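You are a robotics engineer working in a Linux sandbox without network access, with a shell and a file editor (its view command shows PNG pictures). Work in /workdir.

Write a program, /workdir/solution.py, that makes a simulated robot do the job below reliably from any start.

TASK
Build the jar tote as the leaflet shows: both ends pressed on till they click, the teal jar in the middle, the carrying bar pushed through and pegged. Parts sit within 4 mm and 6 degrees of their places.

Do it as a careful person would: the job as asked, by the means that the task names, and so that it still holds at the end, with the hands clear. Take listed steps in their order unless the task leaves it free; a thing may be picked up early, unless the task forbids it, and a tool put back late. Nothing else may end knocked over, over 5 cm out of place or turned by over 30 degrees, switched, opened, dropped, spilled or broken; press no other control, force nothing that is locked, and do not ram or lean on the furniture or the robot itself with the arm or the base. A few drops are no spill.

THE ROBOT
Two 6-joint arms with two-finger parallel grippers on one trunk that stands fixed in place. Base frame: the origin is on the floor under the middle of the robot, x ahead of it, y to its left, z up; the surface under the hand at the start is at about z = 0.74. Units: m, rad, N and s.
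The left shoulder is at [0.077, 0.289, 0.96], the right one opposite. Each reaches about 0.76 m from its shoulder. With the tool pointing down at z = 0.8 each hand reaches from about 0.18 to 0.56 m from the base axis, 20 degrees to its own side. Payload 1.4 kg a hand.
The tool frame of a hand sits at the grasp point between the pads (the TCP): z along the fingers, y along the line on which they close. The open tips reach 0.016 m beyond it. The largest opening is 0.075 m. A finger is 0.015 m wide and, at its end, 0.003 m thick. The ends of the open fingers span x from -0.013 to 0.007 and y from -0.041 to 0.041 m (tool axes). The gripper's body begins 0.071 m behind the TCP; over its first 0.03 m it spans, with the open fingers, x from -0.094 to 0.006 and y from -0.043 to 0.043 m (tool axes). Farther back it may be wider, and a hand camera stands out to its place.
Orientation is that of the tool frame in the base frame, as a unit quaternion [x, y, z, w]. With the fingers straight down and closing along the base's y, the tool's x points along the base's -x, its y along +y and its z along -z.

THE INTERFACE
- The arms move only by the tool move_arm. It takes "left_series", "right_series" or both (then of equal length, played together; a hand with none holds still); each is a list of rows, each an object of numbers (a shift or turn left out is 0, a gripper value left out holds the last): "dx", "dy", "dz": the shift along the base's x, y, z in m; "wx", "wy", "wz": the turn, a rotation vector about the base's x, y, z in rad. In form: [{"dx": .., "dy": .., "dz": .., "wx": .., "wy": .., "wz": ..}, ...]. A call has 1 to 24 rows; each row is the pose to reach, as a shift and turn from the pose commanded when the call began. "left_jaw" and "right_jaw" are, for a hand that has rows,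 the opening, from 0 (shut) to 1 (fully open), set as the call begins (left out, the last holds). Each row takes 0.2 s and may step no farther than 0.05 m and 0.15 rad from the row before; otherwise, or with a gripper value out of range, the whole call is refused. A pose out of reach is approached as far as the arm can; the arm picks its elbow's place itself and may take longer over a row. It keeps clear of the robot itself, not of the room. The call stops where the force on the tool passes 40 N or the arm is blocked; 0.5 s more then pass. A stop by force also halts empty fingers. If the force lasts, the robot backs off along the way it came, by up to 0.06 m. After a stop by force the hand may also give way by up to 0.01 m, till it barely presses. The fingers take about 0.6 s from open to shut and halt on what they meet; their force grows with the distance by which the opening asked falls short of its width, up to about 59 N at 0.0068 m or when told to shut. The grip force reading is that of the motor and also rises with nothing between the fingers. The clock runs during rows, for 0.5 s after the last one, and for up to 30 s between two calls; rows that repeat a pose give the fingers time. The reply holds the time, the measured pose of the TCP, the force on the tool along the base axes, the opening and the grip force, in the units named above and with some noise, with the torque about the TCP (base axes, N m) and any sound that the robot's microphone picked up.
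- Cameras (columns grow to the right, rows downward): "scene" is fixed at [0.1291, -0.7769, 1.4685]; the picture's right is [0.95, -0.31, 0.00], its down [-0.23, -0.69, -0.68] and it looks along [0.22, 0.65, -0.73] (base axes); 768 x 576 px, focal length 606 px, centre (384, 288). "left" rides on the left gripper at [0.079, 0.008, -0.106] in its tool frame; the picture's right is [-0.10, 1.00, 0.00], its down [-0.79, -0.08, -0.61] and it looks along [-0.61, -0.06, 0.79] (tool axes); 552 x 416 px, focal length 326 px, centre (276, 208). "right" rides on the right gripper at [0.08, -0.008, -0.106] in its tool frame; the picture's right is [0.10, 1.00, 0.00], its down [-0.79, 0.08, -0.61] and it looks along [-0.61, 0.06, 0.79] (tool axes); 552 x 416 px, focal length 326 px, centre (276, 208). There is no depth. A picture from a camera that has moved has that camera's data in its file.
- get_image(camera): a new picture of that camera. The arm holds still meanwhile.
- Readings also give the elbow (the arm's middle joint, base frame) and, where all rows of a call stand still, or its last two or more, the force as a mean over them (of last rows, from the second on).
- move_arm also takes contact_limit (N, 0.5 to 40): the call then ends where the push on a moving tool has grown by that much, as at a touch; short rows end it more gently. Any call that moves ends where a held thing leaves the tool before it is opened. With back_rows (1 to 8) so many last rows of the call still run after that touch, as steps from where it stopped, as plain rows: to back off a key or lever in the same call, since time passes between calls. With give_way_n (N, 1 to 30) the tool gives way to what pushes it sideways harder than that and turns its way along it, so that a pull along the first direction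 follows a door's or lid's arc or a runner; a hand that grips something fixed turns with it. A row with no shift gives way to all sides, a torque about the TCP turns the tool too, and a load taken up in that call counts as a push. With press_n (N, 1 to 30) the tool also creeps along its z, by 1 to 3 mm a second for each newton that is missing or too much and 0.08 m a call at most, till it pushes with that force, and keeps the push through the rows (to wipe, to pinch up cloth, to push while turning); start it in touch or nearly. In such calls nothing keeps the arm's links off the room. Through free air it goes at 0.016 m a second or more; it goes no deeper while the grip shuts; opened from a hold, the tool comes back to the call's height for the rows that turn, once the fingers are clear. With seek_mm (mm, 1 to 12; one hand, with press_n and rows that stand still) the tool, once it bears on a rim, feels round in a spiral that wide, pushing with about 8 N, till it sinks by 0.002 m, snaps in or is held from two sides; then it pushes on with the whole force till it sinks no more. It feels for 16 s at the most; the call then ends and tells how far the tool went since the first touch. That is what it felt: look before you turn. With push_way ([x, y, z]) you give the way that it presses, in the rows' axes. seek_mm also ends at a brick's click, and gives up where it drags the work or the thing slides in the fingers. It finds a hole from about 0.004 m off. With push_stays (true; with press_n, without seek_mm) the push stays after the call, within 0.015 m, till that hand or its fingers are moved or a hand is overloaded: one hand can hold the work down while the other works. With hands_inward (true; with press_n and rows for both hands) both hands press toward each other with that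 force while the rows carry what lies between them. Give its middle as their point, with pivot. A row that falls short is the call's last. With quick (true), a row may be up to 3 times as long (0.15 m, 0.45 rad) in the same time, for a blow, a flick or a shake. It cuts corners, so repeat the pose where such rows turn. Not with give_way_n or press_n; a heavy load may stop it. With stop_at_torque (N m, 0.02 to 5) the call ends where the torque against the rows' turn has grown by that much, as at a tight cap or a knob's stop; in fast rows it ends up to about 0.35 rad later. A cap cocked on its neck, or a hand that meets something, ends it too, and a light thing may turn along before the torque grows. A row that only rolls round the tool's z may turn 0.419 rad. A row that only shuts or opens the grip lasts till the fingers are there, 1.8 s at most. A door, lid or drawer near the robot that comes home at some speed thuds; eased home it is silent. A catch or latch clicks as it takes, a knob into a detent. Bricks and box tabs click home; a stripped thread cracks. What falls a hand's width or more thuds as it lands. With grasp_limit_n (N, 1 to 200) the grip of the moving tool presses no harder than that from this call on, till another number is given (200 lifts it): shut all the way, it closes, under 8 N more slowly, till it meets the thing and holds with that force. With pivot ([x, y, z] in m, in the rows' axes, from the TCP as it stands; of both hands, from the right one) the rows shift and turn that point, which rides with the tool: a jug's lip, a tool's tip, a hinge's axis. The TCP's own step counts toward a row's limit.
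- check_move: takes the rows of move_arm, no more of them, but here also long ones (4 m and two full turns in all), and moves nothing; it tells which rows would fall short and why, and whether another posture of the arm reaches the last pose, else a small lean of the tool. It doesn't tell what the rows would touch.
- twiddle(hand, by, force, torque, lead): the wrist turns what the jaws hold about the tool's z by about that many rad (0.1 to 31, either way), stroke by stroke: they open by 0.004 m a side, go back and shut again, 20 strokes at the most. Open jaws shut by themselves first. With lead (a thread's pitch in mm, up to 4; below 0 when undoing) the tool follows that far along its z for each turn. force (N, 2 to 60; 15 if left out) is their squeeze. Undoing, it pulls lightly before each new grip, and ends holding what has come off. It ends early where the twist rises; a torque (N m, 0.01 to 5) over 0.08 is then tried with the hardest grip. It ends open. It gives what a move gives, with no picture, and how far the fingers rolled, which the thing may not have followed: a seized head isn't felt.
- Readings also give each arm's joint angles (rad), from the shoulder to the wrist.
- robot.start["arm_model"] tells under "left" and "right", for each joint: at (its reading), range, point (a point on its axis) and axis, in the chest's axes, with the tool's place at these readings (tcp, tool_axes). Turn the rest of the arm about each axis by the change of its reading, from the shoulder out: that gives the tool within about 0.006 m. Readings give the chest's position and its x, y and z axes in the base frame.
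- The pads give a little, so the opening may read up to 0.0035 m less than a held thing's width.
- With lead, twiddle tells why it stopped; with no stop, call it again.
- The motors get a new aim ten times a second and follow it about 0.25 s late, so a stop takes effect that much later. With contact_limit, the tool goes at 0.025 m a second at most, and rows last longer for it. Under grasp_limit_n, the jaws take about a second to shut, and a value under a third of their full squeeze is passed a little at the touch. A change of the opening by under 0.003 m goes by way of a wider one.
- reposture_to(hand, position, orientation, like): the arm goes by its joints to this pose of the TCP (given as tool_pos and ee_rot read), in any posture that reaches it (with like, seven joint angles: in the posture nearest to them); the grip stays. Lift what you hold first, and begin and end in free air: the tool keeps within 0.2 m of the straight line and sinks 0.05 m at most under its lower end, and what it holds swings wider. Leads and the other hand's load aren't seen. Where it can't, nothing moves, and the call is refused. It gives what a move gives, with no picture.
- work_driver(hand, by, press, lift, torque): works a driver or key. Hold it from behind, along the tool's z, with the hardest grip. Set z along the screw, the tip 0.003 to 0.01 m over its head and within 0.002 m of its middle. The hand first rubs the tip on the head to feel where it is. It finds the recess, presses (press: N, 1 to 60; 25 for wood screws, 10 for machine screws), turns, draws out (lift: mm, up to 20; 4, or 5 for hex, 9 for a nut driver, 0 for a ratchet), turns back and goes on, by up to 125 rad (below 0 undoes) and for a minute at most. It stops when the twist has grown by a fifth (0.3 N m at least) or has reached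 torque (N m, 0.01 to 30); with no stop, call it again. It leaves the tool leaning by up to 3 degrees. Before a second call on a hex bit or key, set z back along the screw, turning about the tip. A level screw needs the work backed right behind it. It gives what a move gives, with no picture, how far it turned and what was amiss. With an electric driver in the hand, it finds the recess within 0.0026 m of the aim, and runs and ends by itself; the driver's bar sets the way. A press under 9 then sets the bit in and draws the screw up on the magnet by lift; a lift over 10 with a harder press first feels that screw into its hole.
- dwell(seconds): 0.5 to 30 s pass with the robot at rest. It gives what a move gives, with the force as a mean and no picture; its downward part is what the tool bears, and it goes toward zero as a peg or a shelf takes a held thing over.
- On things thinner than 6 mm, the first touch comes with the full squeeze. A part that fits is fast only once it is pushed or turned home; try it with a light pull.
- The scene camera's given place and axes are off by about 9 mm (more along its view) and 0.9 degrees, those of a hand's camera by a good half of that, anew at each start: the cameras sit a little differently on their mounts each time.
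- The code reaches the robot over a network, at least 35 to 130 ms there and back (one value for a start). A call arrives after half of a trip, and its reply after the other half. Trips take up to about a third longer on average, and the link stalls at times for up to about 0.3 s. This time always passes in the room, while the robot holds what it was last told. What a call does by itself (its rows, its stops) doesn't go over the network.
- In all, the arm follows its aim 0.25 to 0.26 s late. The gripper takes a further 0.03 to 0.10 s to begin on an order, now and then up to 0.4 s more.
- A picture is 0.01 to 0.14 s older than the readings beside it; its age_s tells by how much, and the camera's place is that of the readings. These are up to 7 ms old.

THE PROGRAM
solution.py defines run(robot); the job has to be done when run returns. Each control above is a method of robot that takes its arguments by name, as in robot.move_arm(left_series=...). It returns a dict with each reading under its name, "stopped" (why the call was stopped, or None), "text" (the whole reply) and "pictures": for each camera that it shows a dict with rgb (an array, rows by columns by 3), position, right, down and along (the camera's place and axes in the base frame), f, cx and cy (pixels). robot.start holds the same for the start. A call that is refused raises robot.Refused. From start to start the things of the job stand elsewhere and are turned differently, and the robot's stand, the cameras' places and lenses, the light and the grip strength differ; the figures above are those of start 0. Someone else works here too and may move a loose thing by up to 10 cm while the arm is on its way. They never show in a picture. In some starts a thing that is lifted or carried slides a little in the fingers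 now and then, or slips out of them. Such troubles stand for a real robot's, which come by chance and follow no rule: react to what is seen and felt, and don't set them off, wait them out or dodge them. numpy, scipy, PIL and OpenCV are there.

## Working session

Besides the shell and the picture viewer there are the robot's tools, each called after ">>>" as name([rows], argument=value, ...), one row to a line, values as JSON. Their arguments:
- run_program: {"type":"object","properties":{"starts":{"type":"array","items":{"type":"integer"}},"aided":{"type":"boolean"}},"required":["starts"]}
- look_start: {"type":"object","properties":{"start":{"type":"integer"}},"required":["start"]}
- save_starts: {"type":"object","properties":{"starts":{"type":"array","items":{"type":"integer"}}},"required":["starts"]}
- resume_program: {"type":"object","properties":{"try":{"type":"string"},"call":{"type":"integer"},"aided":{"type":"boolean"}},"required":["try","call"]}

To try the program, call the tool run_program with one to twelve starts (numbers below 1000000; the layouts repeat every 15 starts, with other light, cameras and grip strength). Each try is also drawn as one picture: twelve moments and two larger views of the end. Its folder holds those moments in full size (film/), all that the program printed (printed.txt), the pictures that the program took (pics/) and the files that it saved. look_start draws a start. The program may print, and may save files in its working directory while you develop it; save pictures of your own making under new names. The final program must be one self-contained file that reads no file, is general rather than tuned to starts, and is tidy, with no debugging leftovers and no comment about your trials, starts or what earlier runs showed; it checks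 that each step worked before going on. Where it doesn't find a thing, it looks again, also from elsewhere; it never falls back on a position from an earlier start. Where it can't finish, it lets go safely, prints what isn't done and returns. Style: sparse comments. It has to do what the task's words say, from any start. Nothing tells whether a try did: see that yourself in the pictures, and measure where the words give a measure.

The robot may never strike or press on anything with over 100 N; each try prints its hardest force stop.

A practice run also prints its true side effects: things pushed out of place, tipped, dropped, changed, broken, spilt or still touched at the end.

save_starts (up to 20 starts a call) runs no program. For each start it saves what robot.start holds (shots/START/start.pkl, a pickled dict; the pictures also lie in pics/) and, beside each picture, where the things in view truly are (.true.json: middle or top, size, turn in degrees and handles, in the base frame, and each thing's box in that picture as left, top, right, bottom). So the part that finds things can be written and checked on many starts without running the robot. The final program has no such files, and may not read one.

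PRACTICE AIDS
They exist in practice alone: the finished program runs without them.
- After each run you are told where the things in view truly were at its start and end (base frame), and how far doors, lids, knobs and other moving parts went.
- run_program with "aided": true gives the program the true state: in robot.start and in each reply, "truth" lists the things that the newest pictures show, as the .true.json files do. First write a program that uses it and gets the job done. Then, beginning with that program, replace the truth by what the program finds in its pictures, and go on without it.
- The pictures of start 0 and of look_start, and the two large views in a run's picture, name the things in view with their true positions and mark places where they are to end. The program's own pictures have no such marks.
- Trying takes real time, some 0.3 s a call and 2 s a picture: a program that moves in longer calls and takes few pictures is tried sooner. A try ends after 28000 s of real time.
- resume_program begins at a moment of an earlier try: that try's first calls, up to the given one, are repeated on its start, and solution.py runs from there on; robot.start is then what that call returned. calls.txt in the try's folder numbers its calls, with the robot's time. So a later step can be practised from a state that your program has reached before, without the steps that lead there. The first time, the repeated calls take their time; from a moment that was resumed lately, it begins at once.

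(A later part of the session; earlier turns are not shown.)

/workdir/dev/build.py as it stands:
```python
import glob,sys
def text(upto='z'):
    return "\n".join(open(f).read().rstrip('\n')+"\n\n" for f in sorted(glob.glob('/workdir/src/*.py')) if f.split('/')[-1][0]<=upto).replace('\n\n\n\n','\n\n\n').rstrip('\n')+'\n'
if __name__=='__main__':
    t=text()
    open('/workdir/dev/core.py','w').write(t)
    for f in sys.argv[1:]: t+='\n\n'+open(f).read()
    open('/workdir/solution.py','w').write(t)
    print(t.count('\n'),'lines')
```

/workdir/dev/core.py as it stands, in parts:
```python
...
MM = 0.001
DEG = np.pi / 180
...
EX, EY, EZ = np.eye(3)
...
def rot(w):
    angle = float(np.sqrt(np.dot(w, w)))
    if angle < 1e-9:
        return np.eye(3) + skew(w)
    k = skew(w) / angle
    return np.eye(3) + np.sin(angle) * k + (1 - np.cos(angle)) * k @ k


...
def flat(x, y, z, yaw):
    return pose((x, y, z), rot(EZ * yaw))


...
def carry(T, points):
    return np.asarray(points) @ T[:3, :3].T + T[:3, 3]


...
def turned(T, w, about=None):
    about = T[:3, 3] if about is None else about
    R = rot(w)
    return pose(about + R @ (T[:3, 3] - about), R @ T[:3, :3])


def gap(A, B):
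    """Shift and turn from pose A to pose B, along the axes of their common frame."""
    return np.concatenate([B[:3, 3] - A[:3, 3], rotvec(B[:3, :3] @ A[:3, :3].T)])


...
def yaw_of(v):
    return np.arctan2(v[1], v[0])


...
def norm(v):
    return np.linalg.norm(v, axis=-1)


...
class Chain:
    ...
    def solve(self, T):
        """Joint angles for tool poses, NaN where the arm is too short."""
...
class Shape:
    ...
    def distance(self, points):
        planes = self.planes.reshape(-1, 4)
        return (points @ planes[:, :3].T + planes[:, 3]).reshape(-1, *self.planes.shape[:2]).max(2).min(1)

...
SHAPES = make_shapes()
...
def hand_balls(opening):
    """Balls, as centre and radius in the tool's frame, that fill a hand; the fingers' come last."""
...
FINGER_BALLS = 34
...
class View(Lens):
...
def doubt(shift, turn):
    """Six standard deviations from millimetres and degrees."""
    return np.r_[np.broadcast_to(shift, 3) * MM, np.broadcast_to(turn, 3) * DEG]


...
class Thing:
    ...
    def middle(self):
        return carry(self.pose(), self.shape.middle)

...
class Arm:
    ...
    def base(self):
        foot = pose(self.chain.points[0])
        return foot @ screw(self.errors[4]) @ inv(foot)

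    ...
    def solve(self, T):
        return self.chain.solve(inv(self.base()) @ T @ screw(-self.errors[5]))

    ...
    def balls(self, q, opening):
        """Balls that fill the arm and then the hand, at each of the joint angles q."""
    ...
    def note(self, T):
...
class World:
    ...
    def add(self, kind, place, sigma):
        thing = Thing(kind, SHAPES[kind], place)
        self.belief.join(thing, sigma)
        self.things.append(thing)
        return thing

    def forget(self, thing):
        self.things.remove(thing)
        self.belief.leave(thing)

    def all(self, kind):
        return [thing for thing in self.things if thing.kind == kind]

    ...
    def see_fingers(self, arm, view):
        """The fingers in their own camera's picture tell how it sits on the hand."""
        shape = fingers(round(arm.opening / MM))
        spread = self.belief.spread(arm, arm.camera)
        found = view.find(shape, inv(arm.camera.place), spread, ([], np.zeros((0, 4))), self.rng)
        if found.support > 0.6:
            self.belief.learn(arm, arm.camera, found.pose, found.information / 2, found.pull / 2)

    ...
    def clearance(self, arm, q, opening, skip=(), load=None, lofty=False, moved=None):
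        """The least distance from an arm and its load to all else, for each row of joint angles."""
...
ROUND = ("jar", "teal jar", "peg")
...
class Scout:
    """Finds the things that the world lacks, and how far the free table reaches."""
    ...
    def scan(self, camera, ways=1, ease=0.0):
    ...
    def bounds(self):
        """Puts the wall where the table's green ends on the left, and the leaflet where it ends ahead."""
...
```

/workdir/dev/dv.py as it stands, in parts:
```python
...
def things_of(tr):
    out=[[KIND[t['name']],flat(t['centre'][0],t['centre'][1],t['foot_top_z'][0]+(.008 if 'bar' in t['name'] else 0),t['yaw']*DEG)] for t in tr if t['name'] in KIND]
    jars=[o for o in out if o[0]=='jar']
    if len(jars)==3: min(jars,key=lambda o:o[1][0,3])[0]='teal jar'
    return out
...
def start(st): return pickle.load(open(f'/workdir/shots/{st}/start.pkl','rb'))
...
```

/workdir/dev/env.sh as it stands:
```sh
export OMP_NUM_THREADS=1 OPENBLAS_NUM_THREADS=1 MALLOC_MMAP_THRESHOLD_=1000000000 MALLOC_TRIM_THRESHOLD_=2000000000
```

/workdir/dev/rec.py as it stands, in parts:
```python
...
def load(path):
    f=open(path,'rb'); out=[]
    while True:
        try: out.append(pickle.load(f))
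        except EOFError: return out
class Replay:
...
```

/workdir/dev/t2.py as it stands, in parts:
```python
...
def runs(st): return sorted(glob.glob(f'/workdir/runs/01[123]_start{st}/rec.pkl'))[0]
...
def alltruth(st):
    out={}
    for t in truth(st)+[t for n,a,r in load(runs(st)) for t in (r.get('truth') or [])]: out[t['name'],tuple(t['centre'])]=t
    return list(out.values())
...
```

```bash
cd /workdir; . dev/env.sh; cat > dev/a_small.py <<'E'
import pickle,numpy as np,sys
np.set_printoptions(precision=1,suppress=True,linewidth=200)
L=pickle.load(open(sys.argv[1],'rb'))
for h in ('right','left'):
    print(h)
    for r in L:
        if r['h']!=h: continue
        if r['k']<7: print(r['k'],r['it'],'step',r['step']*1e3,'mv',(r['read']-r['before'])*1e3,'aim-read',(r['aim']-r['read'])*1e3,'e',r['e'][:3]*1e3,'vis' if 'vis' in r else '',r['vis'][:3]*1e3 if 'vis' in r else '')
    for it in range(3):
        e=np.array([r['e'] for r in L if r['h']==h and r['it']==it]); eq=np.array([r['eq'] for r in L if r['h']==h and r['it']==it])
        print(it,'rms e',np.sqrt((e**2).mean(0))*1e3,'eq',np.sqrt((eq**2).mean(0))*1e3)
    v=np.array([r['vis'] for r in L if r['h']==h and 'vis' in r]); print('vis rms',np.round(np.sqrt((v**2).mean(0))*1e3,2).tolist())
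    print('trail',[r['trail'] for r in L if r['h']==h][-1].T*1e3, 'play',[r['play'] for r in L if r['h']==h and 'play' in r][-1]*1e3)
E
python dev/a_small.py runs/014_start2/log.pkl
```

```text
right
0 0 step [ 2.  -7.7  2.4 -0.7  5.7  1. ] mv [ 4.2 -2.4  2.2 -7.7 10.8  6.7] aim-read [  6.1 -13.4   9.2  -5.4   3.    4.8] e [ 1.1  0.5 -2. ]  
0 1 step [ 1.7 -5.2  0.2  6.4 -5.1 -5.7] mv [ 1.7 -6.4  4.9  0.3 -4.9 -4. ] aim-read [  5.3 -10.2  -1.3  11.1  -7.8  -7.8] e [ 0.4  0.4 -0.6]  
0 2 step [-0.1  1.2 -4.7  7.9 -1.1 -1.8] mv [-1.   3.9 -5.4 12.4 -4.3 -5.5] aim-read [ 1.3  7.4 -6.2  3.9 -4.1 -3.4] e [-0.8 -1.  -0.9] vis [-0.4 -0.6 -0.5]
1 0 step [  2.7  12.2 -17.    1.5  -5.4  -0.4] mv [ 2.9  5.4 -8.9  0.4 -1.9  0.5] aim-read [  5.8  15.5 -14.7   8.8  -9.7  -2.6] e [-1.4 -0.4  0.7]  
1 1 step [ 0.4  6.7 -8.1  2.2 -3.7 -0.9] mv [-0.9  4.  -5.2  1.2  0.2  0.9] aim-read [  4.5  13.9 -12.5   8.3 -11.2  -7.2] e [-0.5  0.   0.4]  
1 2 step [ 0.7  2.7 -2.9  1.  -3.9 -1.6] mv [ 0.4  0.4 -0.7  0.2 -0.1 -0.4] aim-read [  5.4  14.3 -12.8   8.5 -12.4  -7.4] e [-0.4  0.1  0.4] vis [ 0.6  0.1 -0.4]
2 0 step [  3.5 -20.7  36.8 -19.3  -2.1  -6.7] mv [  4.6 -16.3  36.3 -24.8  -7.7 -10.1] aim-read [  4.4 -13.5   6.6  -7.1  -4.2  -3.2] e [ 0.7  0.2 -1.6]  
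2 1 step [-1.2 -4.4  0.7  3.8  5.4  3.4] mv [-6.4 -2.1  2.3  8.8  9.5 12.2] aim-read [ -3.5 -13.2   3.7   5.3   2.4  -0.5] e [-1.2 -0.9 -1.3]  
2 2 step [ 0.4 -2.3 -1.6 -3.4 -2.5 -8.7] mv [ 2.2 -1.6 -2.5 -9.4 -5.7 -8.4] aim-read [  1.  -12.3 -10.3  -5.4  -7.   -7.7] e [ 1.1  0.4 -0.1] vis [ 0.2 -0.2 -0.6]
3 0 step [ -5.    7.7 -21.7  10.5  11.    5. ] mv [ -8.1   2.2 -20.2  13.8  14.8   4. ] aim-read [ -2.8  16.9 -12.3   6.7   2.2   5.5] e [-0.4 -0.2  1.9]  
3 1 step [ 0.8  5.7 -1.5 -1.9 -1.9  1.2] mv [ 7.  11.6 -6.7 -1.5 -8.1  0.2] aim-read [  4.2   7.3  -6.1 -10.2  -4.3   5.8] e [ 0.6  0.2 -1.1]  
3 2 step [-1.2 -5.9  5.1 -1.9  4.2  1. ] mv [-5.9 -5.6 11.  -8.2  4.2  1.7] aim-read [ -3.9 -12.7   1.7  -2.6   6.2   4.4] e [-0.1 -0.4 -1.6] vis [-0.2  0.1 -0.3]
4 0 step [ -0.6   5.2 -12.9  14.9  -7.9   1.3] mv [ -0.4   1.1 -14.2  21.2 -12.5   0.6] aim-read [-2.8 15.5 -9.9  4.1 -3.9  5.6] e [-0.3 -0.4  2. ]  
4 1 step [-0.5  4.4  1.1 -5.   2.8  0.7] mv [  0.3   1.4   2.2 -10.3   2.6  -0.6] aim-read [-3.1 15.5  4.3 -4.   7.6  6. ] e [0.8 0.5 1. ]  
4 2 step [-0.6  3.  -0.9  3.8  1.9  1.4] mv [ 0.3  4.4 -0.3  6.6 -1.9  0.1] aim-read [ -3.6  12.  -11.6   7.   10.1   6.8] e [-0.4 -0.6 -0.8] vis [-0.2 -0.1 -0.1]
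5 0 step [ -1.3 -15.2  17.6  -8.3  10.7   0.9] mv [ -1.5  -9.9  17.2 -12.7  10.4   3. ] aim-read [ -4.5 -16.6   5.4  -3.6   7.8   3.8] e [ 0.3  0.4 -2.1]  
5 1 step [-0.8 -5.7  0.6  3.2  0.4 -2. ] mv [ -0.7 -10.4   3.1  13.6  -0.9  -1.7] aim-read [-4.3 -8.2  0.9 -0.6  5.8 -7.4] e [-2.1 -1.5  1.2]  
5 2 step [-0.2  4.8 -2.5 -9.2  1.  -0.6] mv [ 0.4  6.5 -3.7 -8.4  6.8 -3. ] aim-read [-1.4 11.5 -9.9 -9.8  2.  -2.8] e [-0.9  0.8 -0.2] vis [-0.1  0.1 -0.2]
6 0 step [-0.9 -8.9  6.6 -8.  -4.5  8.1] mv [ -2.7  -6.8   9.1 -12.7  -7.8   9.5] aim-read [ -3.5 -14.2   3.   -3.9  -4.8   4.4] e [ 0.4 -0.4 -1.5]  
6 1 step [ 0.6 -2.5 -2.3  4.5  1.3 -0.8] mv [ 4.2 -1.1 -1.5  3.8  3.8 -0.8] aim-read [  0.3 -13.9 -12.2   8.    5.4  -7.5] e [-0.1  0.  -0.8]  
6 2 step [-0.1 -1.3 -1.1  1.5 -0.6 -0.6] mv [-1.1 -1.  -2.1  1.6 -2.6 -3.2] aim-read [  1.  -13.3 -10.5   7.   -2.7  -3. ] e [0.3 0.  0.1] vis [ 0.  -0.5 -0.5]
0 rms e [0.7 0.9 1.4 3.5 2.3 2.5] eq [1.5 5.  5.2 4.6 3.2 3.2]
1 rms e [0.8 0.5 0.8 2.6 3.1 3.2] eq [0.7 3.  2.9 3.7 2.5 3. ]
2 rms e [0.5 0.5 0.7 2.7 3.2 2. ] eq [0.6 2.  2.8 3.6 3.  1.9]
vis rms [0.28, 0.27, 0.38, 1.27, 0.66, 1.17]
trail [[ 0.2 -4.7  3.8 -1.6 -0.6 -3. ]
 [ 4.5 13.   8.8  7.4  5.9  5.6]] play [-2.5 -0.3 -0.2 -0.3 -1.1 -0.3]
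left
0 0 step [-5.9  4.9 -9.2 16.8 11.1  9.6] mv [-7.3  4.6 -7.  17.8 10.6 12.4] aim-read [ -5.2  14.  -12.5   2.4   9.9   5.9] e [-1.1  0.3 -0.7]  
0 1 step [ 1.4  0.2 -2.3 -1.3  0.6 -0.6] mv [  8.1   2.9 -10.6  -2.7   2.1  -0.6] aim-read [  2.9   1.7  -3.3 -11.4   6.8  -5.9] e [ 2.3 -1.6  1.4]  
0 2 step [-1.5 -2.8  8.4  1.7 -1.5 -0.2] mv [-7.1 -4.9 17.1 -0.7 -5.3 -1.4] aim-read [-5.8 -9.3  2.1  5.4  0.1 -1.7] e [-1.4  1.4 -1.6] vis [ 0.3  0.2 -1.3]
1 0 step [ 10.2  -4.    1.1  -7.1 -13.8  -6.2] mv [13.8 -0.2  1.6 -9.8 -9.1 -7.8] aim-read [  4.8 -13.9   6.2  -9.3  -5.5  -7.1] e [ 0.3  0.1 -1.5]  
1 1 step [ 1.3 -3.9 -0.5  2.6 -5.2  0.6] mv [-0.8 -1.4  0.7 -0.7  1.3  3.3] aim-read [  6.2 -14.2  -8.5   8.1  -9.1   1.4] e [ 0.2 -0.1 -1. ]  
1 2 step [ 2.1 -2.5 -1.3  3.4 -6.6 -1.3] mv [ 0.6 -4.   0.  -0.2 -3.8 -4.3] aim-read [  6.4 -11.2 -11.1   9.6  -7.6  -5.7] e [ 0.2 -0.5  0.5] vis [-0.2 -0.1 -0.3]
2 0 step [ -0.7  12.5 -14.1   3.2  -4.5   7.2] mv [ -6.   18.  -27.1  11.8  -4.9   6.7] aim-read [-4.8  8.4  2.6 -1.3 -5.3  8.6] e [ 1.  -1.2  1.2]  
2 1 step [-0.1 -5.  13.  -8.6  0.3  1.8] mv [  1.3  -2.5  12.7 -11.6   1.4   5.7] aim-read [ -2.3 -16.2   9.4  -8.1   2.2   3.8] e [ 0.4 -0.4 -1.1]  
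2 2 step [-0.2 -3.1  0.3  3.3 -0.6 -3.9] mv [-0.6 -0.7  2.   5.5  0.8 -5.1] aim-read [ -0.9 -16.5   2.5   2.8  -5.4  -7.2] e [-0.6  1.2 -1.6] vis [-0.1  0.1 -0.2]
3 0 step [-4.4 -7.8 -6.6  4.4  4.8 -0.5] mv [-6.  -5.2 -3.9  6.5  6.9 -0.1] aim-read [ -5.5 -17.4  -8.6   2.3   6.4  -4.7] e [-0.8  1.4 -2. ]  
3 1 step [-0.2 -2.6 -2.8 -2.2 -0.5 -0.3] mv [ 0.4 -4.2 -0.7 -8.5 -1.5  0.2] aim-read [ -2.3 -14.   -8.9  -4.8  -2.2  -3.7] e [ 0.5 -0.7  0.4]  
3 2 step [-0.2  1.6 -2.1  6.1  0.5 -0.5] mv [ 0.6  2.8 -3.1  5.3  1.8 -2.1] aim-read [-2.5  9.2 -6.5  6.2  2.7 -2.9] e [ 0.5 -0.2  0.2] vis [-0.1 -0.1 -0.1]
4 0 step [-3.5 -3.9 12.7  2.1  0.8  3.3] mv [-4.9 -2.1 11.9  2.9  1.3  4.8] aim-read [ -5.6 -17.6   9.    4.7   6.1   6. ] e [ 0.   0.2 -0.8]  
4 1 step [-0.2 -2.3  0.8 -0.9 -0.5 -0.1] mv [-0.4 -5.6  4.5 -3.3 -0.4  0. ] aim-read [ -1.2 -12.8   4.7  -5.9  -3.6  -1.7] e [-0.2  0.2  0.4]  
4 2 step [ 0.2  3.3 -3.8  2.7 -0.2 -0.1] mv [ 1.2  1.5 -3.5  6.8  2.  -1. ] aim-read [ 0.3 12.3 -8.1  1.5 -3.7 -0.8] e [-0.3  0.9  0.8] vis [ 0.  -0.1 -0.3]
5 0 step [  6.8  18.9 -40.1  23.8  -3.8  -0.1] mv [ 10.4  11.1 -28.7  14.6  -5.2  -0. ] aim-read [  5.4  18.2 -19.3  13.9  -6.5  -1.5] e [-0.5  0.6  0.4]  
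5 1 step [  0.3   7.6 -11.4   9.1  -0.7  -0.1] mv [ -0.5   8.  -11.2  11.5  -0.5   1.4] aim-read [  2.4  12.7 -11.6   5.1  -5.6  -2.9] e [-0.5  0.4 -0.4]  
5 2 step [ 0.3 -0.5 -0.2 -2.4 -0.2 -1.3] mv [-1.6 -0.1  0.9 -6.9  1.2 -6.6] aim-read [ 3.6 -7.8 -6.4 -2.2 -3.2 -2.8] e [ 0.6 -0.5 -0.1] vis [ 0.2 -0.  -0.5]
6 0 step [  5.6 -18.   35.  -28.1  -9.  -10. ] mv [  4.3 -20.4  35.7 -26.8  -8.5  -9.1] aim-read [  7.7 -11.2   3.8  -6.6  -6.9  -5.9] e [-1.  -0.3  0.5]  
6 1 step [ 2.3  1.8 -0.7 -1.5 -0.7 -1.1] mv [ 0.8  2.2 -1.6  1.2 -0.9 -0.5] aim-read [ 7.9 13.9 -9.3 -8.3 -5.9 -5.9] e [-0.7 -0.3  0.3]  
6 2 step [ 1.5  0.5  1.  -2.7  0.2 -0.7] mv [ 3.1 -2.4  3.6 -4.9  2.  -3.8] aim-read [ 5.4 11.   1.6 -4.2 -0.4 -1.3] e [0.7 0.7 0.5] vis [-0.1  0.3 -0.3]
0 rms e [0.8 0.7 1.  3.6 2.6 2. ] eq [1.9 3.3 5.  4.2 2.6 2.2]
1 rms e [0.8 0.8 0.7 3.3 2.9 2.4] eq [1.2 2.  3.4 4.3 2.8 2.5]
2 rms e [0.6 0.9 0.8 2.4 2.4 3.1] eq [0.8 1.9 3.4 2.7 2.  2.8]
vis rms [0.22, 0.19, 0.49, 0.99, 0.7, 1.37]
trail [[ 1.3  0.  -2.8  0.8  0.5 -0.2]
 [ 5.4 13.3  8.1  6.5  5.7  4.5]] play [-2.9 -0.4 -0.1 -0.  -0.9 -0.6]
```

View /workdir/start0/pics/000_scene.png

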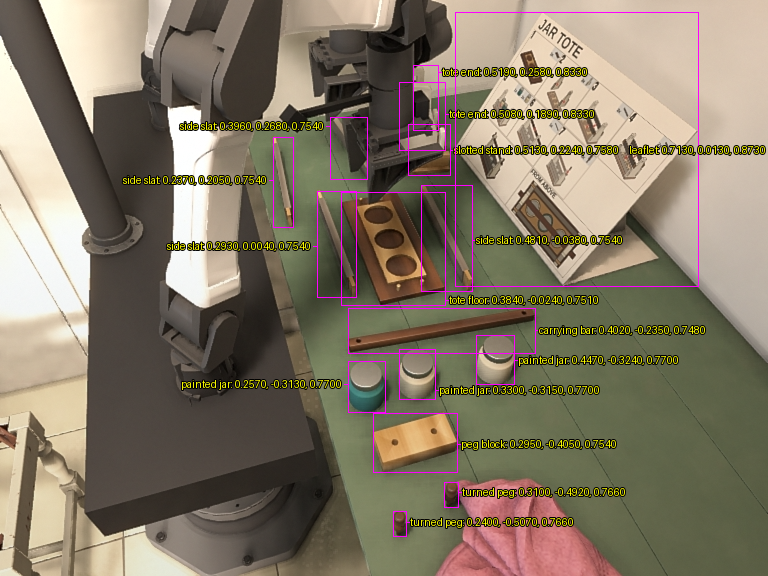

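```bash
cd /workdir; cat dev/dv.py dev/rec.py dev/show.py dev/t2.py dev/t5.py; ls runs; ls runs/014_start2 shots | head -40; ls pics | head
```

```text
from core import *
import pickle,json
from truth import truth
from mont import mont
np.set_printoptions(precision=2,suppress=True,linewidth=200)
U6=np.repeat([MM,DEG],3)
KIND={'tote floor':'floor','tote end':'end','side slat':'slat','carrying bar':'bar','painted jar':'jar','turned peg':'peg','slotted stand':'stand','peg block':'block'}
def things_of(tr):
    out=[[KIND[t['name']],flat(t['centre'][0],t['centre'][1],t['foot_top_z'][0]+(.008 if 'bar' in t['name'] else 0),t['yaw']*DEG)] for t in tr if t['name'] in KIND]
    jars=[o for o in out if o[0]=='jar']
    if len(jars)==3: min(jars,key=lambda o:o[1][0,3])[0]='teal jar'
    return out
def campose(p): return pose(p['position'],Rotation.from_matrix(np.c_[p['right'],p['down'],p['along']]).as_matrix())
def start(st): return pickle.load(open(f'/workdir/shots/{st}/start.pkl','rb'))
TABLE0=np.array([-.25,-.23,4.86],np.float32)
NOB=np.zeros((0,4))
def draw(rgb,view,items,s=2,flip=True,gamma=.8):
    im=cv2.resize((255*(rgb[:,:,::-1]/255.)**gamma).astype(np.uint8),None,fx=s,fy=s,interpolation=cv2.INTER_CUBIC)
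    for shape,T,bl,col in items:
        o=view.outline(shape,T,bl,4 if s<2 else 3)
        for u in view.project(carry(T,o.points)): cv2.circle(im,tuple(np.round(((u+.5)*s-.5)*16).astype(int)),10,col,-1,cv2.LINE_AA,4)
    return im[::-1,::-1].copy() if flip else im
def ba_terms(v,shape,T,bl,dE,reach=2.5,width=.7):
    "slopes wrt pose and wrt shape parameters (dE: list of edge-array derivatives), misses, weights"
    o=v.outline(shape,T,bl)
    if len(o.points)<8: return None
    u=v.project(carry(T,o.points)); off,w=v.edges(u,o,reach)
    odds=w*np.exp(-.5*(off/width)**2); share=odds/(odds.sum(1,keepdims=True)+.12); W=share.sum(1)
    miss=(share*off).sum(1)/np.maximum(W,1e-9); S=v.slopes(o,T)
    E=np.array(shape.edges)[o.group]; t=(norm(o.points-E[:,:3])/norm(E[:,3:6]-E[:,:3]))[:,None]
    D=np.array([(((d[o.group,:3]*(1-t)+d[o.group,3:6]*t)@T[:3,:3].T)*S[:,:3]).sum(1) for d in dE]).T.reshape(len(u),-1)
    return S,D,miss,W*v.trust(o,T),o
import pickle,cv2,numpy as np
def pack(r):
    r=dict(r); r.pop('text',None)
    if r.get('pictures'):
        r['pictures']={c:dict(p,rgb=cv2.imencode('.png',p['rgb'],[cv2.IMWRITE_PNG_COMPRESSION,1])[1]) for c,p in r['pictures'].items()}
    return r
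def unpack(r):
    r=dict(r)
    if r.get('pictures'): r['pictures']={c:dict(p,rgb=cv2.imdecode(p['rgb'],1)) for c,p in r['pictures'].items()}
    return r
class Rec:
    def __init__(s,robot,path='rec.pkl'):
        s.r=robot; s.start=robot.start; s.Refused=robot.Refused; s.f=open(path,'wb'); s.put('start',{},robot.start); s.n=0
    def put(s,name,a,r): pickle.dump((name,a,pack(r)),s.f); s.f.flush()
    def __getattr__(s,name):
        def call(**a):
            r=getattr(s.r,name)(**a); s.put(name,a,r); s.n+=1; s.last=r; return r
        return call
def load(path):
    f=open(path,'rb'); out=[]
    while True:
        try: out.append(pickle.load(f))
        except EOFError: return out
class Replay:
    class Refused(Exception): pass
        s.log=load(path); s.start=unpack(s.log[0][2]); s.i=1; s.last=s.start; s.moved={}
    def move_arm(s,**a):
        h='left' if 'left_series' in a else 'right'
        if s.log[s.i][0]=='move_arm' and h+'_series' in s.log[s.i][1]: s.moved[h]=s.log[s.i][2]; s.i+=1
        return dict(s.moved.get(h,s.start),text='',stopped=s.moved.get(h,{}).get('stopped'))
    def get_image(s,camera):
        while s.log[s.i][0]!='get_image' or s.log[s.i][1]['camera']!=camera: s.i+=1
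        s.i+=1; s.last=unpack(s.log[s.i-1][2]); return s.last
import sys; from rec import *; from mont import mont
L=[unpack(r) for n,a,r in load(sys.argv[1]) if n=='get_image']
idx=[int(i) for i in sys.argv[3:]] or range(len(L))
ims=[]
for i in idx:
    (c,p),=L[i]['pictures'].items(); im=p['rgb'][:,:,::-1]
    im=im[::-1,::-1] if c!='scene' else im
    s=int(sys.argv[2]); im=cv2.resize(im,(s,s*3//4),interpolation=cv2.INTER_AREA).copy(); cv2.putText(im,f'{i} {c}',(4,14),0,.45,(0,255,255),1); ims.append(im)
n=max(1,min(len(ims),1700//s))
while len(ims)%n: ims.append(ims[0]*0)
cv2.imwrite('/workdir/dev/m1.png',np.vstack([np.hstack(ims[i:i+n]) for i in range(0,len(ims),n)]))
# aided replay: statistics of sightings of true things
from dv import *
from rec import *
import glob,time,sys
def runs(st): return sorted(glob.glob(f'/workdir/runs/01[123]_start{st}/rec.pkl'))[0]
def replay_views(st,w=None):
    R=Replay(runs(st)); w=World(R)
    for arm in w.arms: w.see_fingers(arm,View(R.start['pictures'][arm.hand],arm.camera.table))
    yield w,None,None
    for n,a,r in R.log[1:]:
        if n=='move_arm':
            arm=w.arms['left_series' not in a]; h=arm.hand; arm.opening=r[h+'_grip_width']
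            arm.note(pose(r[h+'_tool_pos'],Rotation.from_quat(r[h+'_ee_rot']).as_matrix()))
        elif n=='get_image':
            cam={'scene':w.scene,'left':w.arms[0].camera,'right':w.arms[1].camera}[a['camera']]
            yield w,cam,w.picture(cam)
def alltruth(st):
    out={}
    for t in truth(st)+[t for n,a,r in load(runs(st)) for t in (r.get('truth') or [])]: out[t['name'],tuple(t['centre'])]=t
    return list(out.values())
if __name__=='__main__':
  for st in map(int,sys.argv[1:]):
    ims=[]
    for i,(w,cam,v) in enumerate(replay_views(st)):
        if cam is None:
            for k,T in things_of(alltruth(st)): w.add(k,T,doubt((1,1,.2),(0,0,.6)))
            continue
        if i==2: continue
        t=time.process_time(); out=''
        for th in sorted(w.things,key=lambda t:-len(t.shape.dots)-1e5*(t.kind=='floor')):
            r=w.sight(v,cam,th)
            if r is not None: out+=' '+th.kind[:3]+('+' if r else '-')
        print(st,i,cam.name,'%.2fs'%(time.process_time()-t),out)
        e=cam.pose(); parts=w.robot_parts(cam,e)
        ims.append(cv2.resize(draw(v.rgb,v,[(th.shape,inv(e)@th.pose(),w.blockers(th,e,parts),(0,255,255)) for th in w.things],1,cam.name!='scene'),(420,315),interpolation=cv2.INTER_AREA))
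    while len(ims)%4: ims.append(ims[0]*0)
    cv2.imwrite('m1.png',np.vstack([np.hstack(ims[i:i+4]) for i in range(0,len(ims),4)]))
    for arm in w.arms: print(arm.errors[0]/DEG,arm.errors[1]/DEG,arm.errors[4]/U6,unscrew(inv(arm.camera.given)@arm.camera.place)/U6)
from t2 import *
for st in map(int,sys.argv[1:]):
    R=Replay(runs(st)); w=World(R); sc=Scout(w); t0=time.process_time()
    for arm in w.arms: w.see_fingers(arm,View(R.start['pictures'][arm.hand],arm.camera.table))
    log=R.log; pics=[i for i,l in enumerate(log) if l[0]=='get_image']; first={}
    for k in (2,3,1,0,6,5,4,10,9,8,13,12,11):
        i=pics[k]
        for arm in w.arms:
            h=arm.hand; r=([R.start]+[l[2] for l in log[:i] if l[0]=='move_arm' and h+'_series' in l[1]])[-1]
            arm.opening=r[h+'_grip_width']; arm.note(pose(r[h+'_tool_pos'],Rotation.from_quat(r[h+'_ee_rot']).as_matrix()))
        R.i=i; cam={'scene':w.scene,'left':w.arms[0].camera,'right':w.arms[1].camera}[log[i][1]['camera']]
        before=list(w.things); sc.scan(cam)
        for t in w.things: first.setdefault(t,k)
        for t in before:
            if t not in w.things: print('  forgot',k,t.kind,t.middle()*1000)
    sc.bounds(); T=things_of(alltruth(st)); out=''
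    for t in w.things:
        d=[(P[:3,3]-t.pose()[:3,3],P) for k,P in T if k==t.kind]; e,P=min(d,key=lambda a:norm(a[0]))
        out+=' %s@%d:%.0f'%(t.kind[:2],first[t],norm(e)*1000)+('!%d'%t.misses if t.misses else '')
    print(st,'%.0fs'%(time.process_time()-t0),sc.lacking(),out,'wall %.2f'%w.wall,np.array(w.leaflet),[(round(t['centre'][0]-.0965,3),t['centre'][1]) for t in alltruth(st) if t['name']=='leaflet'])
    cv2.imwrite(f'/tmp/green{st}.png',sc.green[::-1].astype(np.uint8)*255)
002_start1
003_start0
004_start0
005_start0
005_start13
006_start0
006_start12
006_start28
006_start7
007_start0
007_start7
008_start2
009_start0
009_start5
010_start5
011_start0
012_start1
012_start10
012_start11
012_start12
012_start2
012_start3
012_start4
012_start5
012_start6
012_start7
012_start8
012_start9
013_start13
013_start14
014_start2
runs/014_start2:
calls.txt
film
film.png
log.pkl
pics
printed.txt
solution.py

shots:
0
1
10
11
12
13
14
2
3
4
5
6
7
8
9
```

```bash
cd /workdir; . dev/env.sh; cat > src/h_grasp.py <<'E'
# ---------------------------------------------------------------- grasps, and the places where parts go

# The tool's pose in the thing's frame once it is held and as the fingers close, which may tip it.
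Grasp = namedtuple("Grasp", "hold take width opening cost")
PAD = np.array([-1, 0, 8]) * MM
BACK_OFF = 0.05


def pinch(point, across, along, lean, width, gap=8, cost=0.0, tip=0):
    along = rot(across * lean * DEG) @ along
    hold = pose(np.multiply(point, MM), np.c_[np.cross(across, along), across, along]) @ pose(-PAD)
    take = turned(hold, EX * tip * DEG, np.array([0, 0, 0.018]))
    take = take @ pose(-0.013 * abs(np.sin(tip * DEG)) * EZ)
    opening = min(width + 2 * gap + 14 * abs(np.sin(tip * DEG)), 74)
    return Grasp(hold, take, width * MM, opening * MM, cost + (lean / 60) ** 2 + abs(tip) / 15)


def make_grasps():
    leans = range(-135, 136, 15)
    grasps = {"end": [pinch((0, 0, 163), EX, -EZ, lean, 16, cost=0.3) for lean in leans]
              + [pinch((0, 0, 146), EY, -EZ, lean, 44) for lean in leans],
              "slat": [pinch((x, 0, 14), EY, -EZ, lean, 12, cost=(x / 60) ** 2, tip=tip) for x in range(-90, 91, 30)
                       for lean in range(-45, 46, 15) for tip in (0, -15, 15, -25, 25, -35, 35)]
              + [pinch((x, -4, 14), EZ, EY, lean, 28, cost=1 + (x / 60) ** 2) for x in range(-90, 91, 30)
                 for lean in (-30, 0, 30)],
              "bar": [pinch((x, 0, 3), EY, -EZ, lean, 16) for x in range(-120, 121, 20) for lean in range(-60, 61, 15)]
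              + [pinch((x, -3, 0), EZ, EY, lean, 16, cost=1) for x in range(-120, 121, 40) for lean in (-30, 0, 30)],
              "jar": [pinch((0, 0, 56), EY, -EZ, lean, 42.4) for lean in leans]
              + [pinch((0, 0, 30), EY, -EZ, lean, 50, cost=1) for lean in leans],
              "peg": [pinch((0, 0, 45), EY, -EZ, lean, 14) for lean in leans]}
    for kind, choice in grasps.items():
        bodies = [(grasp, hand_balls(round(grasp.width / MM))[:-FINGER_BALLS]) for grasp in choice]
        grasps[kind] = [grasp for grasp, balls in bodies
                        if (SHAPES[kind].distance(carry(grasp.hold, balls[:, :3])) > balls[:, 3] + 0.003).all()]
    grasps["teal jar"] = grasps["jar"]
    return grasps


GRASPS = make_grasps()
# The turns that leave a thing as it was.
ALIKE = {kind: np.array([flat(0, 0, 0, yaw * DEG) for yaw in range(0, 360, 15)]) for kind in ROUND}
ALIKE["end"] = ALIKE["jar"][::12]
for name in ("slat", "bar"):
    ALIKE[name] = np.array([turned(np.eye(4), np.pi * axis, SHAPES[name].middle) for axis in (0 * EX, EX, EY, EZ)])


class Site:
    """Where a part goes: it comes down from the height hover, and can first touch at the height mouth."""

    def __init__(self, name, kind, base, place, mouth, hover):
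        self.name, self.kind, self.base, self.place = name, kind, base, place
        self.mouth, self.hover = mouth * MM, hover * MM
        self.part = None

    def pose(self):
        return self.base.pose() @ self.place


def strain(world, arm, tools, opening, ways, skip):
    """The cost of each tool pose with its moves along the ways: small with room to spare, infinite without."""
    poses = np.repeat(tools[:, None], len(ways) + 3, 1)
    poses[:, 1:3, :3, 3] -= np.array([[0.4], [1]]) * BACK_OFF * tools[:, None, :3, 2]
    poses[:, 3:, :3, 3] += ways
    q = arm.solve(poses)
    room = arm.room(q).min(1)
    able = np.nonzero(room > 0.03)[0]
    costs, other = np.full(len(tools), np.inf), world.other(arm)
    if len(able):
        spare = world.clearance(arm, q[able].reshape(-1, 6), opening, skip, moved={other: other.rest})
        spare = spare.reshape(len(able), -1).min(1)
        tight = 4 * (1 - np.minimum(spare / 0.01, 1)) ** 2 + 2 * (1 - np.minimum(room[able] / 0.25, 1)) ** 2
        costs[able] = np.where(spare > 0.0015, tight, np.inf)
    return costs


def strains(world, arm, frames, grasps, taking, ways, skip):
    """Costs by grasp and by frame, for taking a thing that lies at a frame or for leaving it there."""
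    poses = np.array([grasp.take if taking else grasp.hold for grasp in grasps])
    openings = np.array([grasp.opening if taking else grasp.width + 0.006 for grasp in grasps])
    costs = np.zeros((len(grasps), len(frames)))
    for opening in np.unique(openings):
        some, back = np.unique(poses[openings == opening], axis=0, return_inverse=True)
        tools = (frames @ some[:, None]).reshape(-1, 4, 4)
        costs[openings == opening] = strain(world, arm, tools, opening, ways, skip).reshape(len(some), -1)[back.ravel()]
    return costs
E
cat > dev/feas.py <<'E'
from t2 import *
def setup(st):
    R=Replay(runs(st)); w=World(R); T=alltruth(st)
    for k,P in things_of(T): w.add(k,P,doubt((1,1,.2),(0,0,.6)))
    lf=[t for t in T if t['name']=='leaflet'][0]; w.leaflet=(lf['centre'][0]-.0965,lf['centre'][1]); w.wall=max(.43,w.all('stand')[0].middle()[1]+.15)
    for arm in w.arms: arm.read=arm.rest.copy(); arm.now=None
    return w
def desc(g): 
    return 'p%s w%.0f lean%.0f tip%.0f'%(np.round(carry(g.hold,PAD)/MM).astype(int).tolist(),g.width/MM,np.degrees(np.arccos(-g.hold[2,2]))*np.sign(g.hold[2,0]+1e-9),norm(gap(g.hold,g.take)[3:])/DEG)
if __name__=='__main__':
  for st in map(int,sys.argv[1:]):
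    w=setup(st); f=w.all('floor')[0]; t0=time.process_time(); print('start',st)
    if f.place[1,0]<0: f.place=f.place@flat(0,0,0,np.pi)
    S=lambda n,k,p,m,h:Site(n,k,f,pose(np.array(p)*MM),m,h)
    groups=[[S('endR','end',(-115,0,11),12,30)],[S('endL','end',(115,0,11),12,30)],[S('sl','slat',(0,43,21),61,75)],[S('sl','slat',(0,-43,21),61,75)],[S('su','slat',(0,43,49),33,47)],[S('su','slat',(0,-43,49),33,47)],
      [S('jL','jar',(68,0,11),7,75)],[S('jM','teal jar',(0,0,11),7,75)],[S('jR','jar',(-68,0,11),7,75)],None,[S('pL','peg',(133.5,0,143),22,35)],[S('pR','peg',(-133.5,0,143),22,35)]]
    for g in groups:
        if g is None:
            w.all('bar')[0].place=f.pose()@pose((0,0,.1565)); continue
        site=g[0]; best=[]; G_=GRASPS[site.kind]; own=np.array([g.cost for g in G_])
        for arm in w.arms:
            put=strains(w,arm,site.pose()@ALIKE[site.kind],G_,False,np.outer([.5,1],site.hover*EZ),[]).min(1)
            for th in w.all(site.kind):
                if th.site: continue
                take=strains(w,arm,th.pose()@ALIKE[site.kind],G_,True,np.outer([.02,.05],EZ),[th]).min(1)
                c=own+put+take; i=c.argmin(); best.append((c[i],arm.hand,th,G_[i],take[i],put[i],(take+own).min(),(put+own).min()))
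        b=min(best,key=lambda b:b[0]); th=b[2]
        print('  %-4s %5.1f %-5s %s take %.1f put %.1f'%(site.name,b[0],b[1],desc(b[3]),b[4],b[5]),th.middle()[:2], '' if b[0]<8 else [(x[1],round(x[6],1),round(x[7],1)) for x in best])
        th.site=site; th.place=site.pose()
    print('  cpu %.1f'%(time.process_time()-t0))
E
python dev/build.py; cd dev; python -c "
from core import *
print({k:len(v) for k,v in GRASPS.items()})"; python feas.py 0 1 2 3 4 5 6 7 > /tmp/fa.txt & python feas.py 8 9 10 11 12 13 14 > /tmp/fb.txt; wait; cat /tmp/fa.txt /tmp/fb.txt
```

```text
1463 lines
{'end': 30, 'slat': 259, 'bar': 102, 'jar': 37, 'peg': 19, 'teal jar': 37}
start 0
  endR   0.9 left  p[0, 0, 163] w16 lean-45 tip0 take 0.0 put 0.0 [0.52 0.26] 
  endL   0.4 left  p[0, 0, 163] w16 lean-15 tip0 take 0.0 put 0.0 [0.51 0.19] 
  sl     2.7 right p[-90, 0, 14] w12 lean0 tip0 take 0.0 put 0.4 [0.29 0.  ] 
  sl     2.7 left  p[-90, 0, 14] w12 lean0 tip0 take 0.0 put 0.4 [0.24 0.2 ] 
  su     2.4 left  p[-60, 0, 14] w12 lean-15 tip0 take 0.2 put 1.1 [ 0.48 -0.04] 
  su     4.8 left  p[-60, 0, 14] w12 lean0 tip15 take 0.2 put 2.5 [0.4  0.27] 
  jL     2.8 right p[0, 0, 56] w42 lean0 tip0 take 0.0 put 2.8 [ 0.45 -0.32] 
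  jM     0.0 right p[0, 0, 56] w42 lean0 tip0 take 0.0 put 0.0 [ 0.26 -0.31] 
  jR     0.4 right p[0, 0, 56] w42 lean0 tip0 take 0.0 put 0.4 [ 0.33 -0.32] 
  pL     1.6 right p[0, 0, 45] w14 lean-30 tip0 take 0.0 put 1.4 [ 0.24 -0.51] 
  pR     1.9 right p[0, 0, 45] w14 lean-60 tip0 take 0.0 put 0.9 [ 0.31 -0.49] 
  cpu 4.1Traceback (most recent call last):
  File "/workdir/dev/feas.py", line 12, in <module>
    w=setup(st); f=w.all('floor')[0]; t0=time.process_time(); print('start',st)
  File "/workdir/dev/feas.py", line 5, in setup
    lf=[t for t in T if t['name']=='leaflet'][0]; w.leaflet=(lf['centre'][0]-.0965,lf['centre'][1]); w.wall=max(.43,w.all('stand')[0].middle()[1]+.15)
       ~~~~~~~~~~~~~~~~~~~~~~~~~~~~~~~~~~~~~~^^^
IndexError: list index out of range
Traceback (most recent call last):
  File "/workdir/dev/feas.py", line 12, in <module>
    w=setup(st); f=w.all('floor')[0]; t0=time.process_time(); print('start',st)
  File "/workdir/dev/feas.py", line 5, in setup
    lf=[t for t in T if t['name']=='leaflet'][0]; w.leaflet=(lf['centre'][0]-.0965,lf['centre'][1]); w.wall=max(.43,w.all('stand')[0].middle()[1]+.15)
       ~~~~~~~~~~~~~~~~~~~~~~~~~~~~~~~~~~~~~~^^^
IndexError: list index out of range
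```

```bash
cd /workdir/dev; . ./env.sh; python - <<'E'
import re
s=open('feas.py').read()
old=s[s.index("def setup"):s.index("def desc")]
new='''def setup(st):
    import os
    R=Replay(runs(st)); w=World(R); T=alltruth(st); c=f'/workdir/dev/cache/bounds{st}.json'
    if not os.path.exists(c):
        os.makedirs('/workdir/dev/cache',exist_ok=True); sc=Scout(w); log=R.log; pics=[i for i,l in enumerate(log) if l[0]=='get_image']
        for arm in w.arms: w.see_fingers(arm,View(R.start['pictures'][arm.hand],arm.camera.table))
        for k in (2,3,1,0,6,5,4,10,9,8,13,12,11):
            i=pics[k]
            for arm in w.arms:
                h=arm.hand; r=([R.start]+[l[2] for l in log[:i] if l[0]=='move_arm' and h+'_series' in l[1]])[-1]
                arm.opening=r[h+'_grip_width']; arm.note(pose(r[h+'_tool_pos'],Rotation.from_quat(r[h+'_ee_rot']).as_matrix()))
            R.i=i; sc.scan({'scene':w.scene,'left':w.arms[0].camera,'right':w.arms[1].camera}[log[i][1]['camera']])
        sc.bounds(); json.dump([w.wall,w.leaflet,[(t.kind,t.pose().tolist()) for t in w.things]],open(c,'w')); w=World(R)
    w.wall,w.leaflet,things=json.load(open(c))
    for k,P in things: w.add(k,np.array(P),doubt((1,1,.2),(0,0,.6)))
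    for arm in w.arms: arm.read=arm.rest.copy(); arm.now=None; arm.opening=.02
    return w
'''
open('feas.py','w').write(s.replace(old,new))
E
python feas.py 0 1 2 3 4 5 6 7 > /tmp/fa.txt & python feas.py 8 9 10 11 12 13 14 > /tmp/fb.txt; wait; cat /tmp/fa.txt /tmp/fb.txt | awk '/^start/ || /inf/ || $2>5' | cut -c1-220
```

```text
start 0
start 1
start 2
start 3
start 4
  jL     inf left  p[0, 0, 56] w42 lean-135 tip0 take inf put inf [ 0.51 -0.26] [('left', np.float64(2.3), np.float64(0.4)), ('left', np.float64(0.6), np.float64(0.4)), ('right', np.float64(0.0), np.float64(inf)), ('righ
start 5
  jL     inf left  p[0, 0, 56] w42 lean-135 tip0 take inf put inf [ 0.52 -0.26] [('left', np.float64(inf), np.float64(0.4)), ('left', np.float64(1.0), np.float64(0.4)), ('right', np.float64(0.0), np.float64(inf)), ('righ
start 6
start 7
start 8
start 9
  su     inf left  p[-90, 0, 14] w12 lean-45 tip0 take 0.4 put inf [0.51 0.1 ] [('left', np.float64(0.3), np.float64(inf)), ('right', np.float64(2.9), np.float64(2.2))]
  jL     inf left  p[0, 0, 56] w42 lean-135 tip0 take inf put inf [ 0.56 -0.34] [('left', np.float64(inf), np.float64(inf)), ('left', np.float64(inf), np.float64(inf)), ('right', np.float64(0.1), np.float64(inf)), ('righ
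start 10
start 11
  jL     inf left  p[0, 0, 56] w42 lean-135 tip0 take inf put inf [ 0.44 -0.27] [('left', np.float64(1.0), np.float64(0.4)), ('left', np.float64(0.6), np.float64(0.4)), ('right', np.float64(0.0), np.float64(inf)), ('righ
start 12
  jL     inf left  p[0, 0, 56] w42 lean-135 tip0 take inf put inf [ 0.49 -0.28] [('left', np.float64(inf), np.float64(0.4)), ('left', np.float64(1.0), np.float64(0.4)), ('right', np.float64(0.0), np.float64(inf)), ('righ
start 13
start 14
  su     5.8 left  p[-60, 0, 14] w12 lean-15 tip15 take 1.8 put 1.9 [0.45 0.25] 
```

```bash
cd /workdir/dev; . ./env.sh; cat > feas2.py <<'E'
from feas import *
for st in (4,5,9,11,12):
    w=setup(st); f=w.all('floor')[0]
    if f.place[1,0]<0: f.place=f.place@flat(0,0,0,np.pi)
    for t,p in zip(w.all('end')+w.all('slat'),[(-115,0,11),(115,0,11),(0,43,21),(0,-43,21),(0,43,49),(0,-43,49)]): t.place=f.pose()@pose(np.array(p)*MM)
    arm=w.arms[1]; site=f.pose()@pose((.068,0,.011)); out=[]
    for z in (56,59):
      for lean in range(-60,61,5):
        g=pinch((0,0,z),EY,-EZ,lean,42.4); T=site@np.array([flat(0,0,0,a*DEG) for a in range(0,360,5)])@g.hold
        res=[]
        for ups in ([0,.02],[0,.03,.05,.075]):
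            P=np.repeat(T[:,None],len(ups),1); P[:,:,2,3]+=ups; q=arm.solve(P); room=arm.room(q).min(1); ok=np.nonzero(room>.03)[0]
            if len(ok):
                c=w.clearance(arm,q[ok].reshape(-1,6),.0484).reshape(len(ok),-1).min(1); res.append('%.0f@%d'%(c.max()*1000,ok[c.argmax()]*5))
        if res and not res[0].startswith('-'): out.append((z,lean,*res))
    print(st,f.middle(),round(yaw_of(f.pose()[:3,0])/DEG),out)
E
python feas2.py
```

```text
4 [0.38 0.01 0.75] 52 [(56, -55, '1@5', '1@5'), (56, -50, '2@5', '2@5'), (56, -45, '3@5', '3@5'), (56, -40, '5@0', '5@0'), (56, -35, '3@0', '3@0'), (56, 10, '1@235', '1@235'), (56, 15, '1@235', '1@235'), (59, -55, '1@355', '1@355'), (59, -50, '2@5', '2@355'), (59, -45, '4@355', '4@5'), (59, -40, '6@0', '6@0'), (59, -35, '3@0', '3@0'), (59, 10, '1@235', '1@235'), (59, 15, '1@235', '1@235'), (59, 20, '1@240', '1@240')]
5 [0.44 0.   0.75] 85 [(56, -60, '1@0', '1@0'), (56, -55, '1@5', '1@355'), (56, -50, '2@5', '2@5'), (56, -45, '3@5', '3@5'), (56, -40, '5@0', '5@0'), (56, -35, '3@0', '3@0'), (56, 0, '2@200'), (56, 5, '2@200', '-15@80'), (56, 10, '1@200', '1@200'), (56, 15, '1@195', '1@195'), (59, -60, '1@5', '1@5'), (59, -55, '1@355', '1@355'), (59, -50, '2@355', '2@355'), (59, -45, '4@5', '4@355'), (59, -40, '6@0', '6@0'), (59, -35, '3@0', '3@0'), (59, 0, '4@200'), (59, 5, '3@200'), (59, 10, '2@200', '2@200'), (59, 15, '2@195', '2@195'), (59, 20, '1@195', '1@195')]
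9 [ 0.43 -0.08  0.75] 55 [(56, -55, '1@355', '1@355'), (56, -50, '2@355', '2@355'), (56, -45, '3@355', '3@355'), (56, -40, '5@0', '5@0'), (56, -35, '3@0', '3@0'), (56, 0, '2@220', '2@220'), (56, 5, '1@225', '1@225'), (56, 10, '1@235', '1@235'), (56, 15, '1@240', '1@240'), (59, -55, '1@5', '1@5'), (59, -50, '2@355', '2@355'), (59, -45, '4@355', '4@355'), (59, -40, '6@0', '6@0'), (59, -35, '3@0', '3@0'), (59, 0, '2@220', '2@220'), (59, 5, '2@225', '2@225'), (59, 10, '1@230', '1@230'), (59, 15, '1@235', '1@235'), (59, 20, '1@235', '1@235')]
11 [0.4  0.03 0.75] 83 [(56, -55, '1@5', '1@5'), (56, -50, '2@355', '2@5'), (56, -45, '3@5', '3@5'), (56, -40, '5@0', '5@0'), (56, -35, '3@0', '3@0'), (56, 0, '2@210'), (56, 5, '1@205', '1@205'), (56, 10, '1@205', '1@205'), (56, 15, '0@205', '0@205'), (59, -60, '1@5', '1@5'), (59, -55, '1@355', '1@5'), (59, -50, '2@355', '2@355'), (59, -45, '4@5', '4@355'), (59, -40, '6@0', '6@0'), (59, -35, '3@0', '3@0'), (59, 0, '4@210'), (59, 5, '2@205', '2@205'), (59, 10, '1@205', '1@205'), (59, 15, '0@205', '0@205'), (59, 20, '0@205', '0@205')]
12 [0.32 0.03 0.75] 67 [(56, -55, '1@5', '1@355'), (56, -50, '2@5', '2@5'), (56, -45, '3@355', '3@355'), (56, -40, '5@0', '5@0'), (56, -35, '3@0', '3@0'), (56, 5, '1@225', '1@225'), (56, 10, '1@235', '1@235'), (56, 15, '1@240', '1@240'), (59, -55, '1@355', '1@355'), (59, -50, '2@355', '2@355'), (59, -45, '4@355', '4@5'), (59, -40, '6@0', '6@0'), (59, -35, '3@0', '3@0'), (59, 5, '2@225', '2@225'), (59, 10, '1@230', '1@230'), (59, 15, '1@235', '1@235'), (59, 20, '1@235', '1@235')]
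```

```bash
cd /workdir/dev; . ./env.sh; cat > feas3.py <<'E'
from feas import *
w=setup(0); f=w.all('floor')[0]
if f.place[1,0]<0: f.place=f.place@flat(0,0,0,np.pi)
for t,p in zip(w.all('end'),[(-115,0,11),(115,0,11)]): t.place=f.pose()@pose(np.array(p)*MM)
for t in w.all('slat'): w.forget(t)
arm=w.arms[0]
for z in (21,49):
  site=f.pose()@pose((0,.043,z*MM))
  for lean in range(-45,46,15):
    row=[]
    for x in range(-90,91,15):
        g=pinch((x,0,14),EY,-EZ,lean,12); T=site@ALIKE['slat'][[0,3]]@g.hold
        P=np.repeat(T[:,None],3,1); P[:,:,2,3]+=[0,.035,.07]; q=arm.solve(P); room=arm.room(q).min(1); ok=np.nonzero(room>.03)[0]
        row.append('%4.0f'%(w.clearance(arm,q[ok].reshape(-1,6),.018).reshape(len(ok),-1).min(1).max()*1000) if len(ok) else '   .')
    print(z,'%4d'%lean,*row)
print(hand_balls(18)[:28]*1000)
E
python feas3.py
```

```text
21  -45  -26  -17  -22  -22  -22  -22  -22  -15  -19  -19   -5    5  -10
21  -30  -20  -19  -10   -7   -7    4   -8  -12  -12   -7   -6  -15  -25
21  -15  -14   -2    8    8    1   -2   -2   -2   -1  -15  -23  -13  -23
21    0    7    9    1   -1   -1   -1   -7   -8  -19  -20  -15    .    .
21   15   -1   -3  -19  -34  -40  -37    .    .    .    .    .    .    .
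21   30  -25    .    .    .    .    .    .    .    .    .    .    .  -15
21   45    .    .    .    .    .    .    .    .    .    .    .  -14  -11
49  -45  -20  -17  -22  -10   -3   -3   -0  -10  -15  -15   -5    5  -10
49  -30  -20  -19   -4    8   10    7   -4   -4   -4   -4   -6  -16  -24
49  -15  -14    1   10   10    1   -1   -1   -1   -1  -14  -21  -13  -21
49    0    7   17    2    1    1    1    1   -4  -19  -20    .    .    .
49   15    8    9   -2  -10    .    .    .    .    .    .    .    .    .
49   30    .    .    .    .    .    .    .    .    .    .    .    .  -15
49   45    .    .    .    .    .    .    .    .    .    .    .  -14  -11
[[  85.    0. -118.   22.]
 [  55.    0. -126.   11.]
 [  35.    0. -126.   11.]
 [  15.    0. -126.   11.]
 [  -5.    0. -126.   11.]
 [ -44.    0. -105.   31.]
 [ -44.    0. -135.   31.]
 [ -44.    0. -165.   31.]
 [ -80.    0. -100.   19.]
 [ -78.  -32.  -72.   19.]
 [ -78.    0.  -72.   19.]
 [ -78.   32.  -72.   19.]
 [ -44.  -32.  -72.   19.]
 [ -44.    0.  -72.   19.]
 [ -44.   32.  -72.   19.]
 [ -10.  -32.  -72.   19.]
 [ -10.    0.  -72.   19.]
 [ -10.   32.  -72.   19.]
 [ -86.  -26.  -55.   11.]
 [ -86.   26.  -55.   11.]
 [ -65.  -26.  -55.   11.]
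 [ -65.   26.  -55.   11.]
 [ -44.  -26.  -55.   11.]
 [ -44.   26.  -55.   11.]
 [ -23.  -26.  -55.   11.]
 [ -23.   26.  -55.   11.]
 [  -2.  -26.  -55.   11.]
 [  -2.   26.  -55.   11.]]
```

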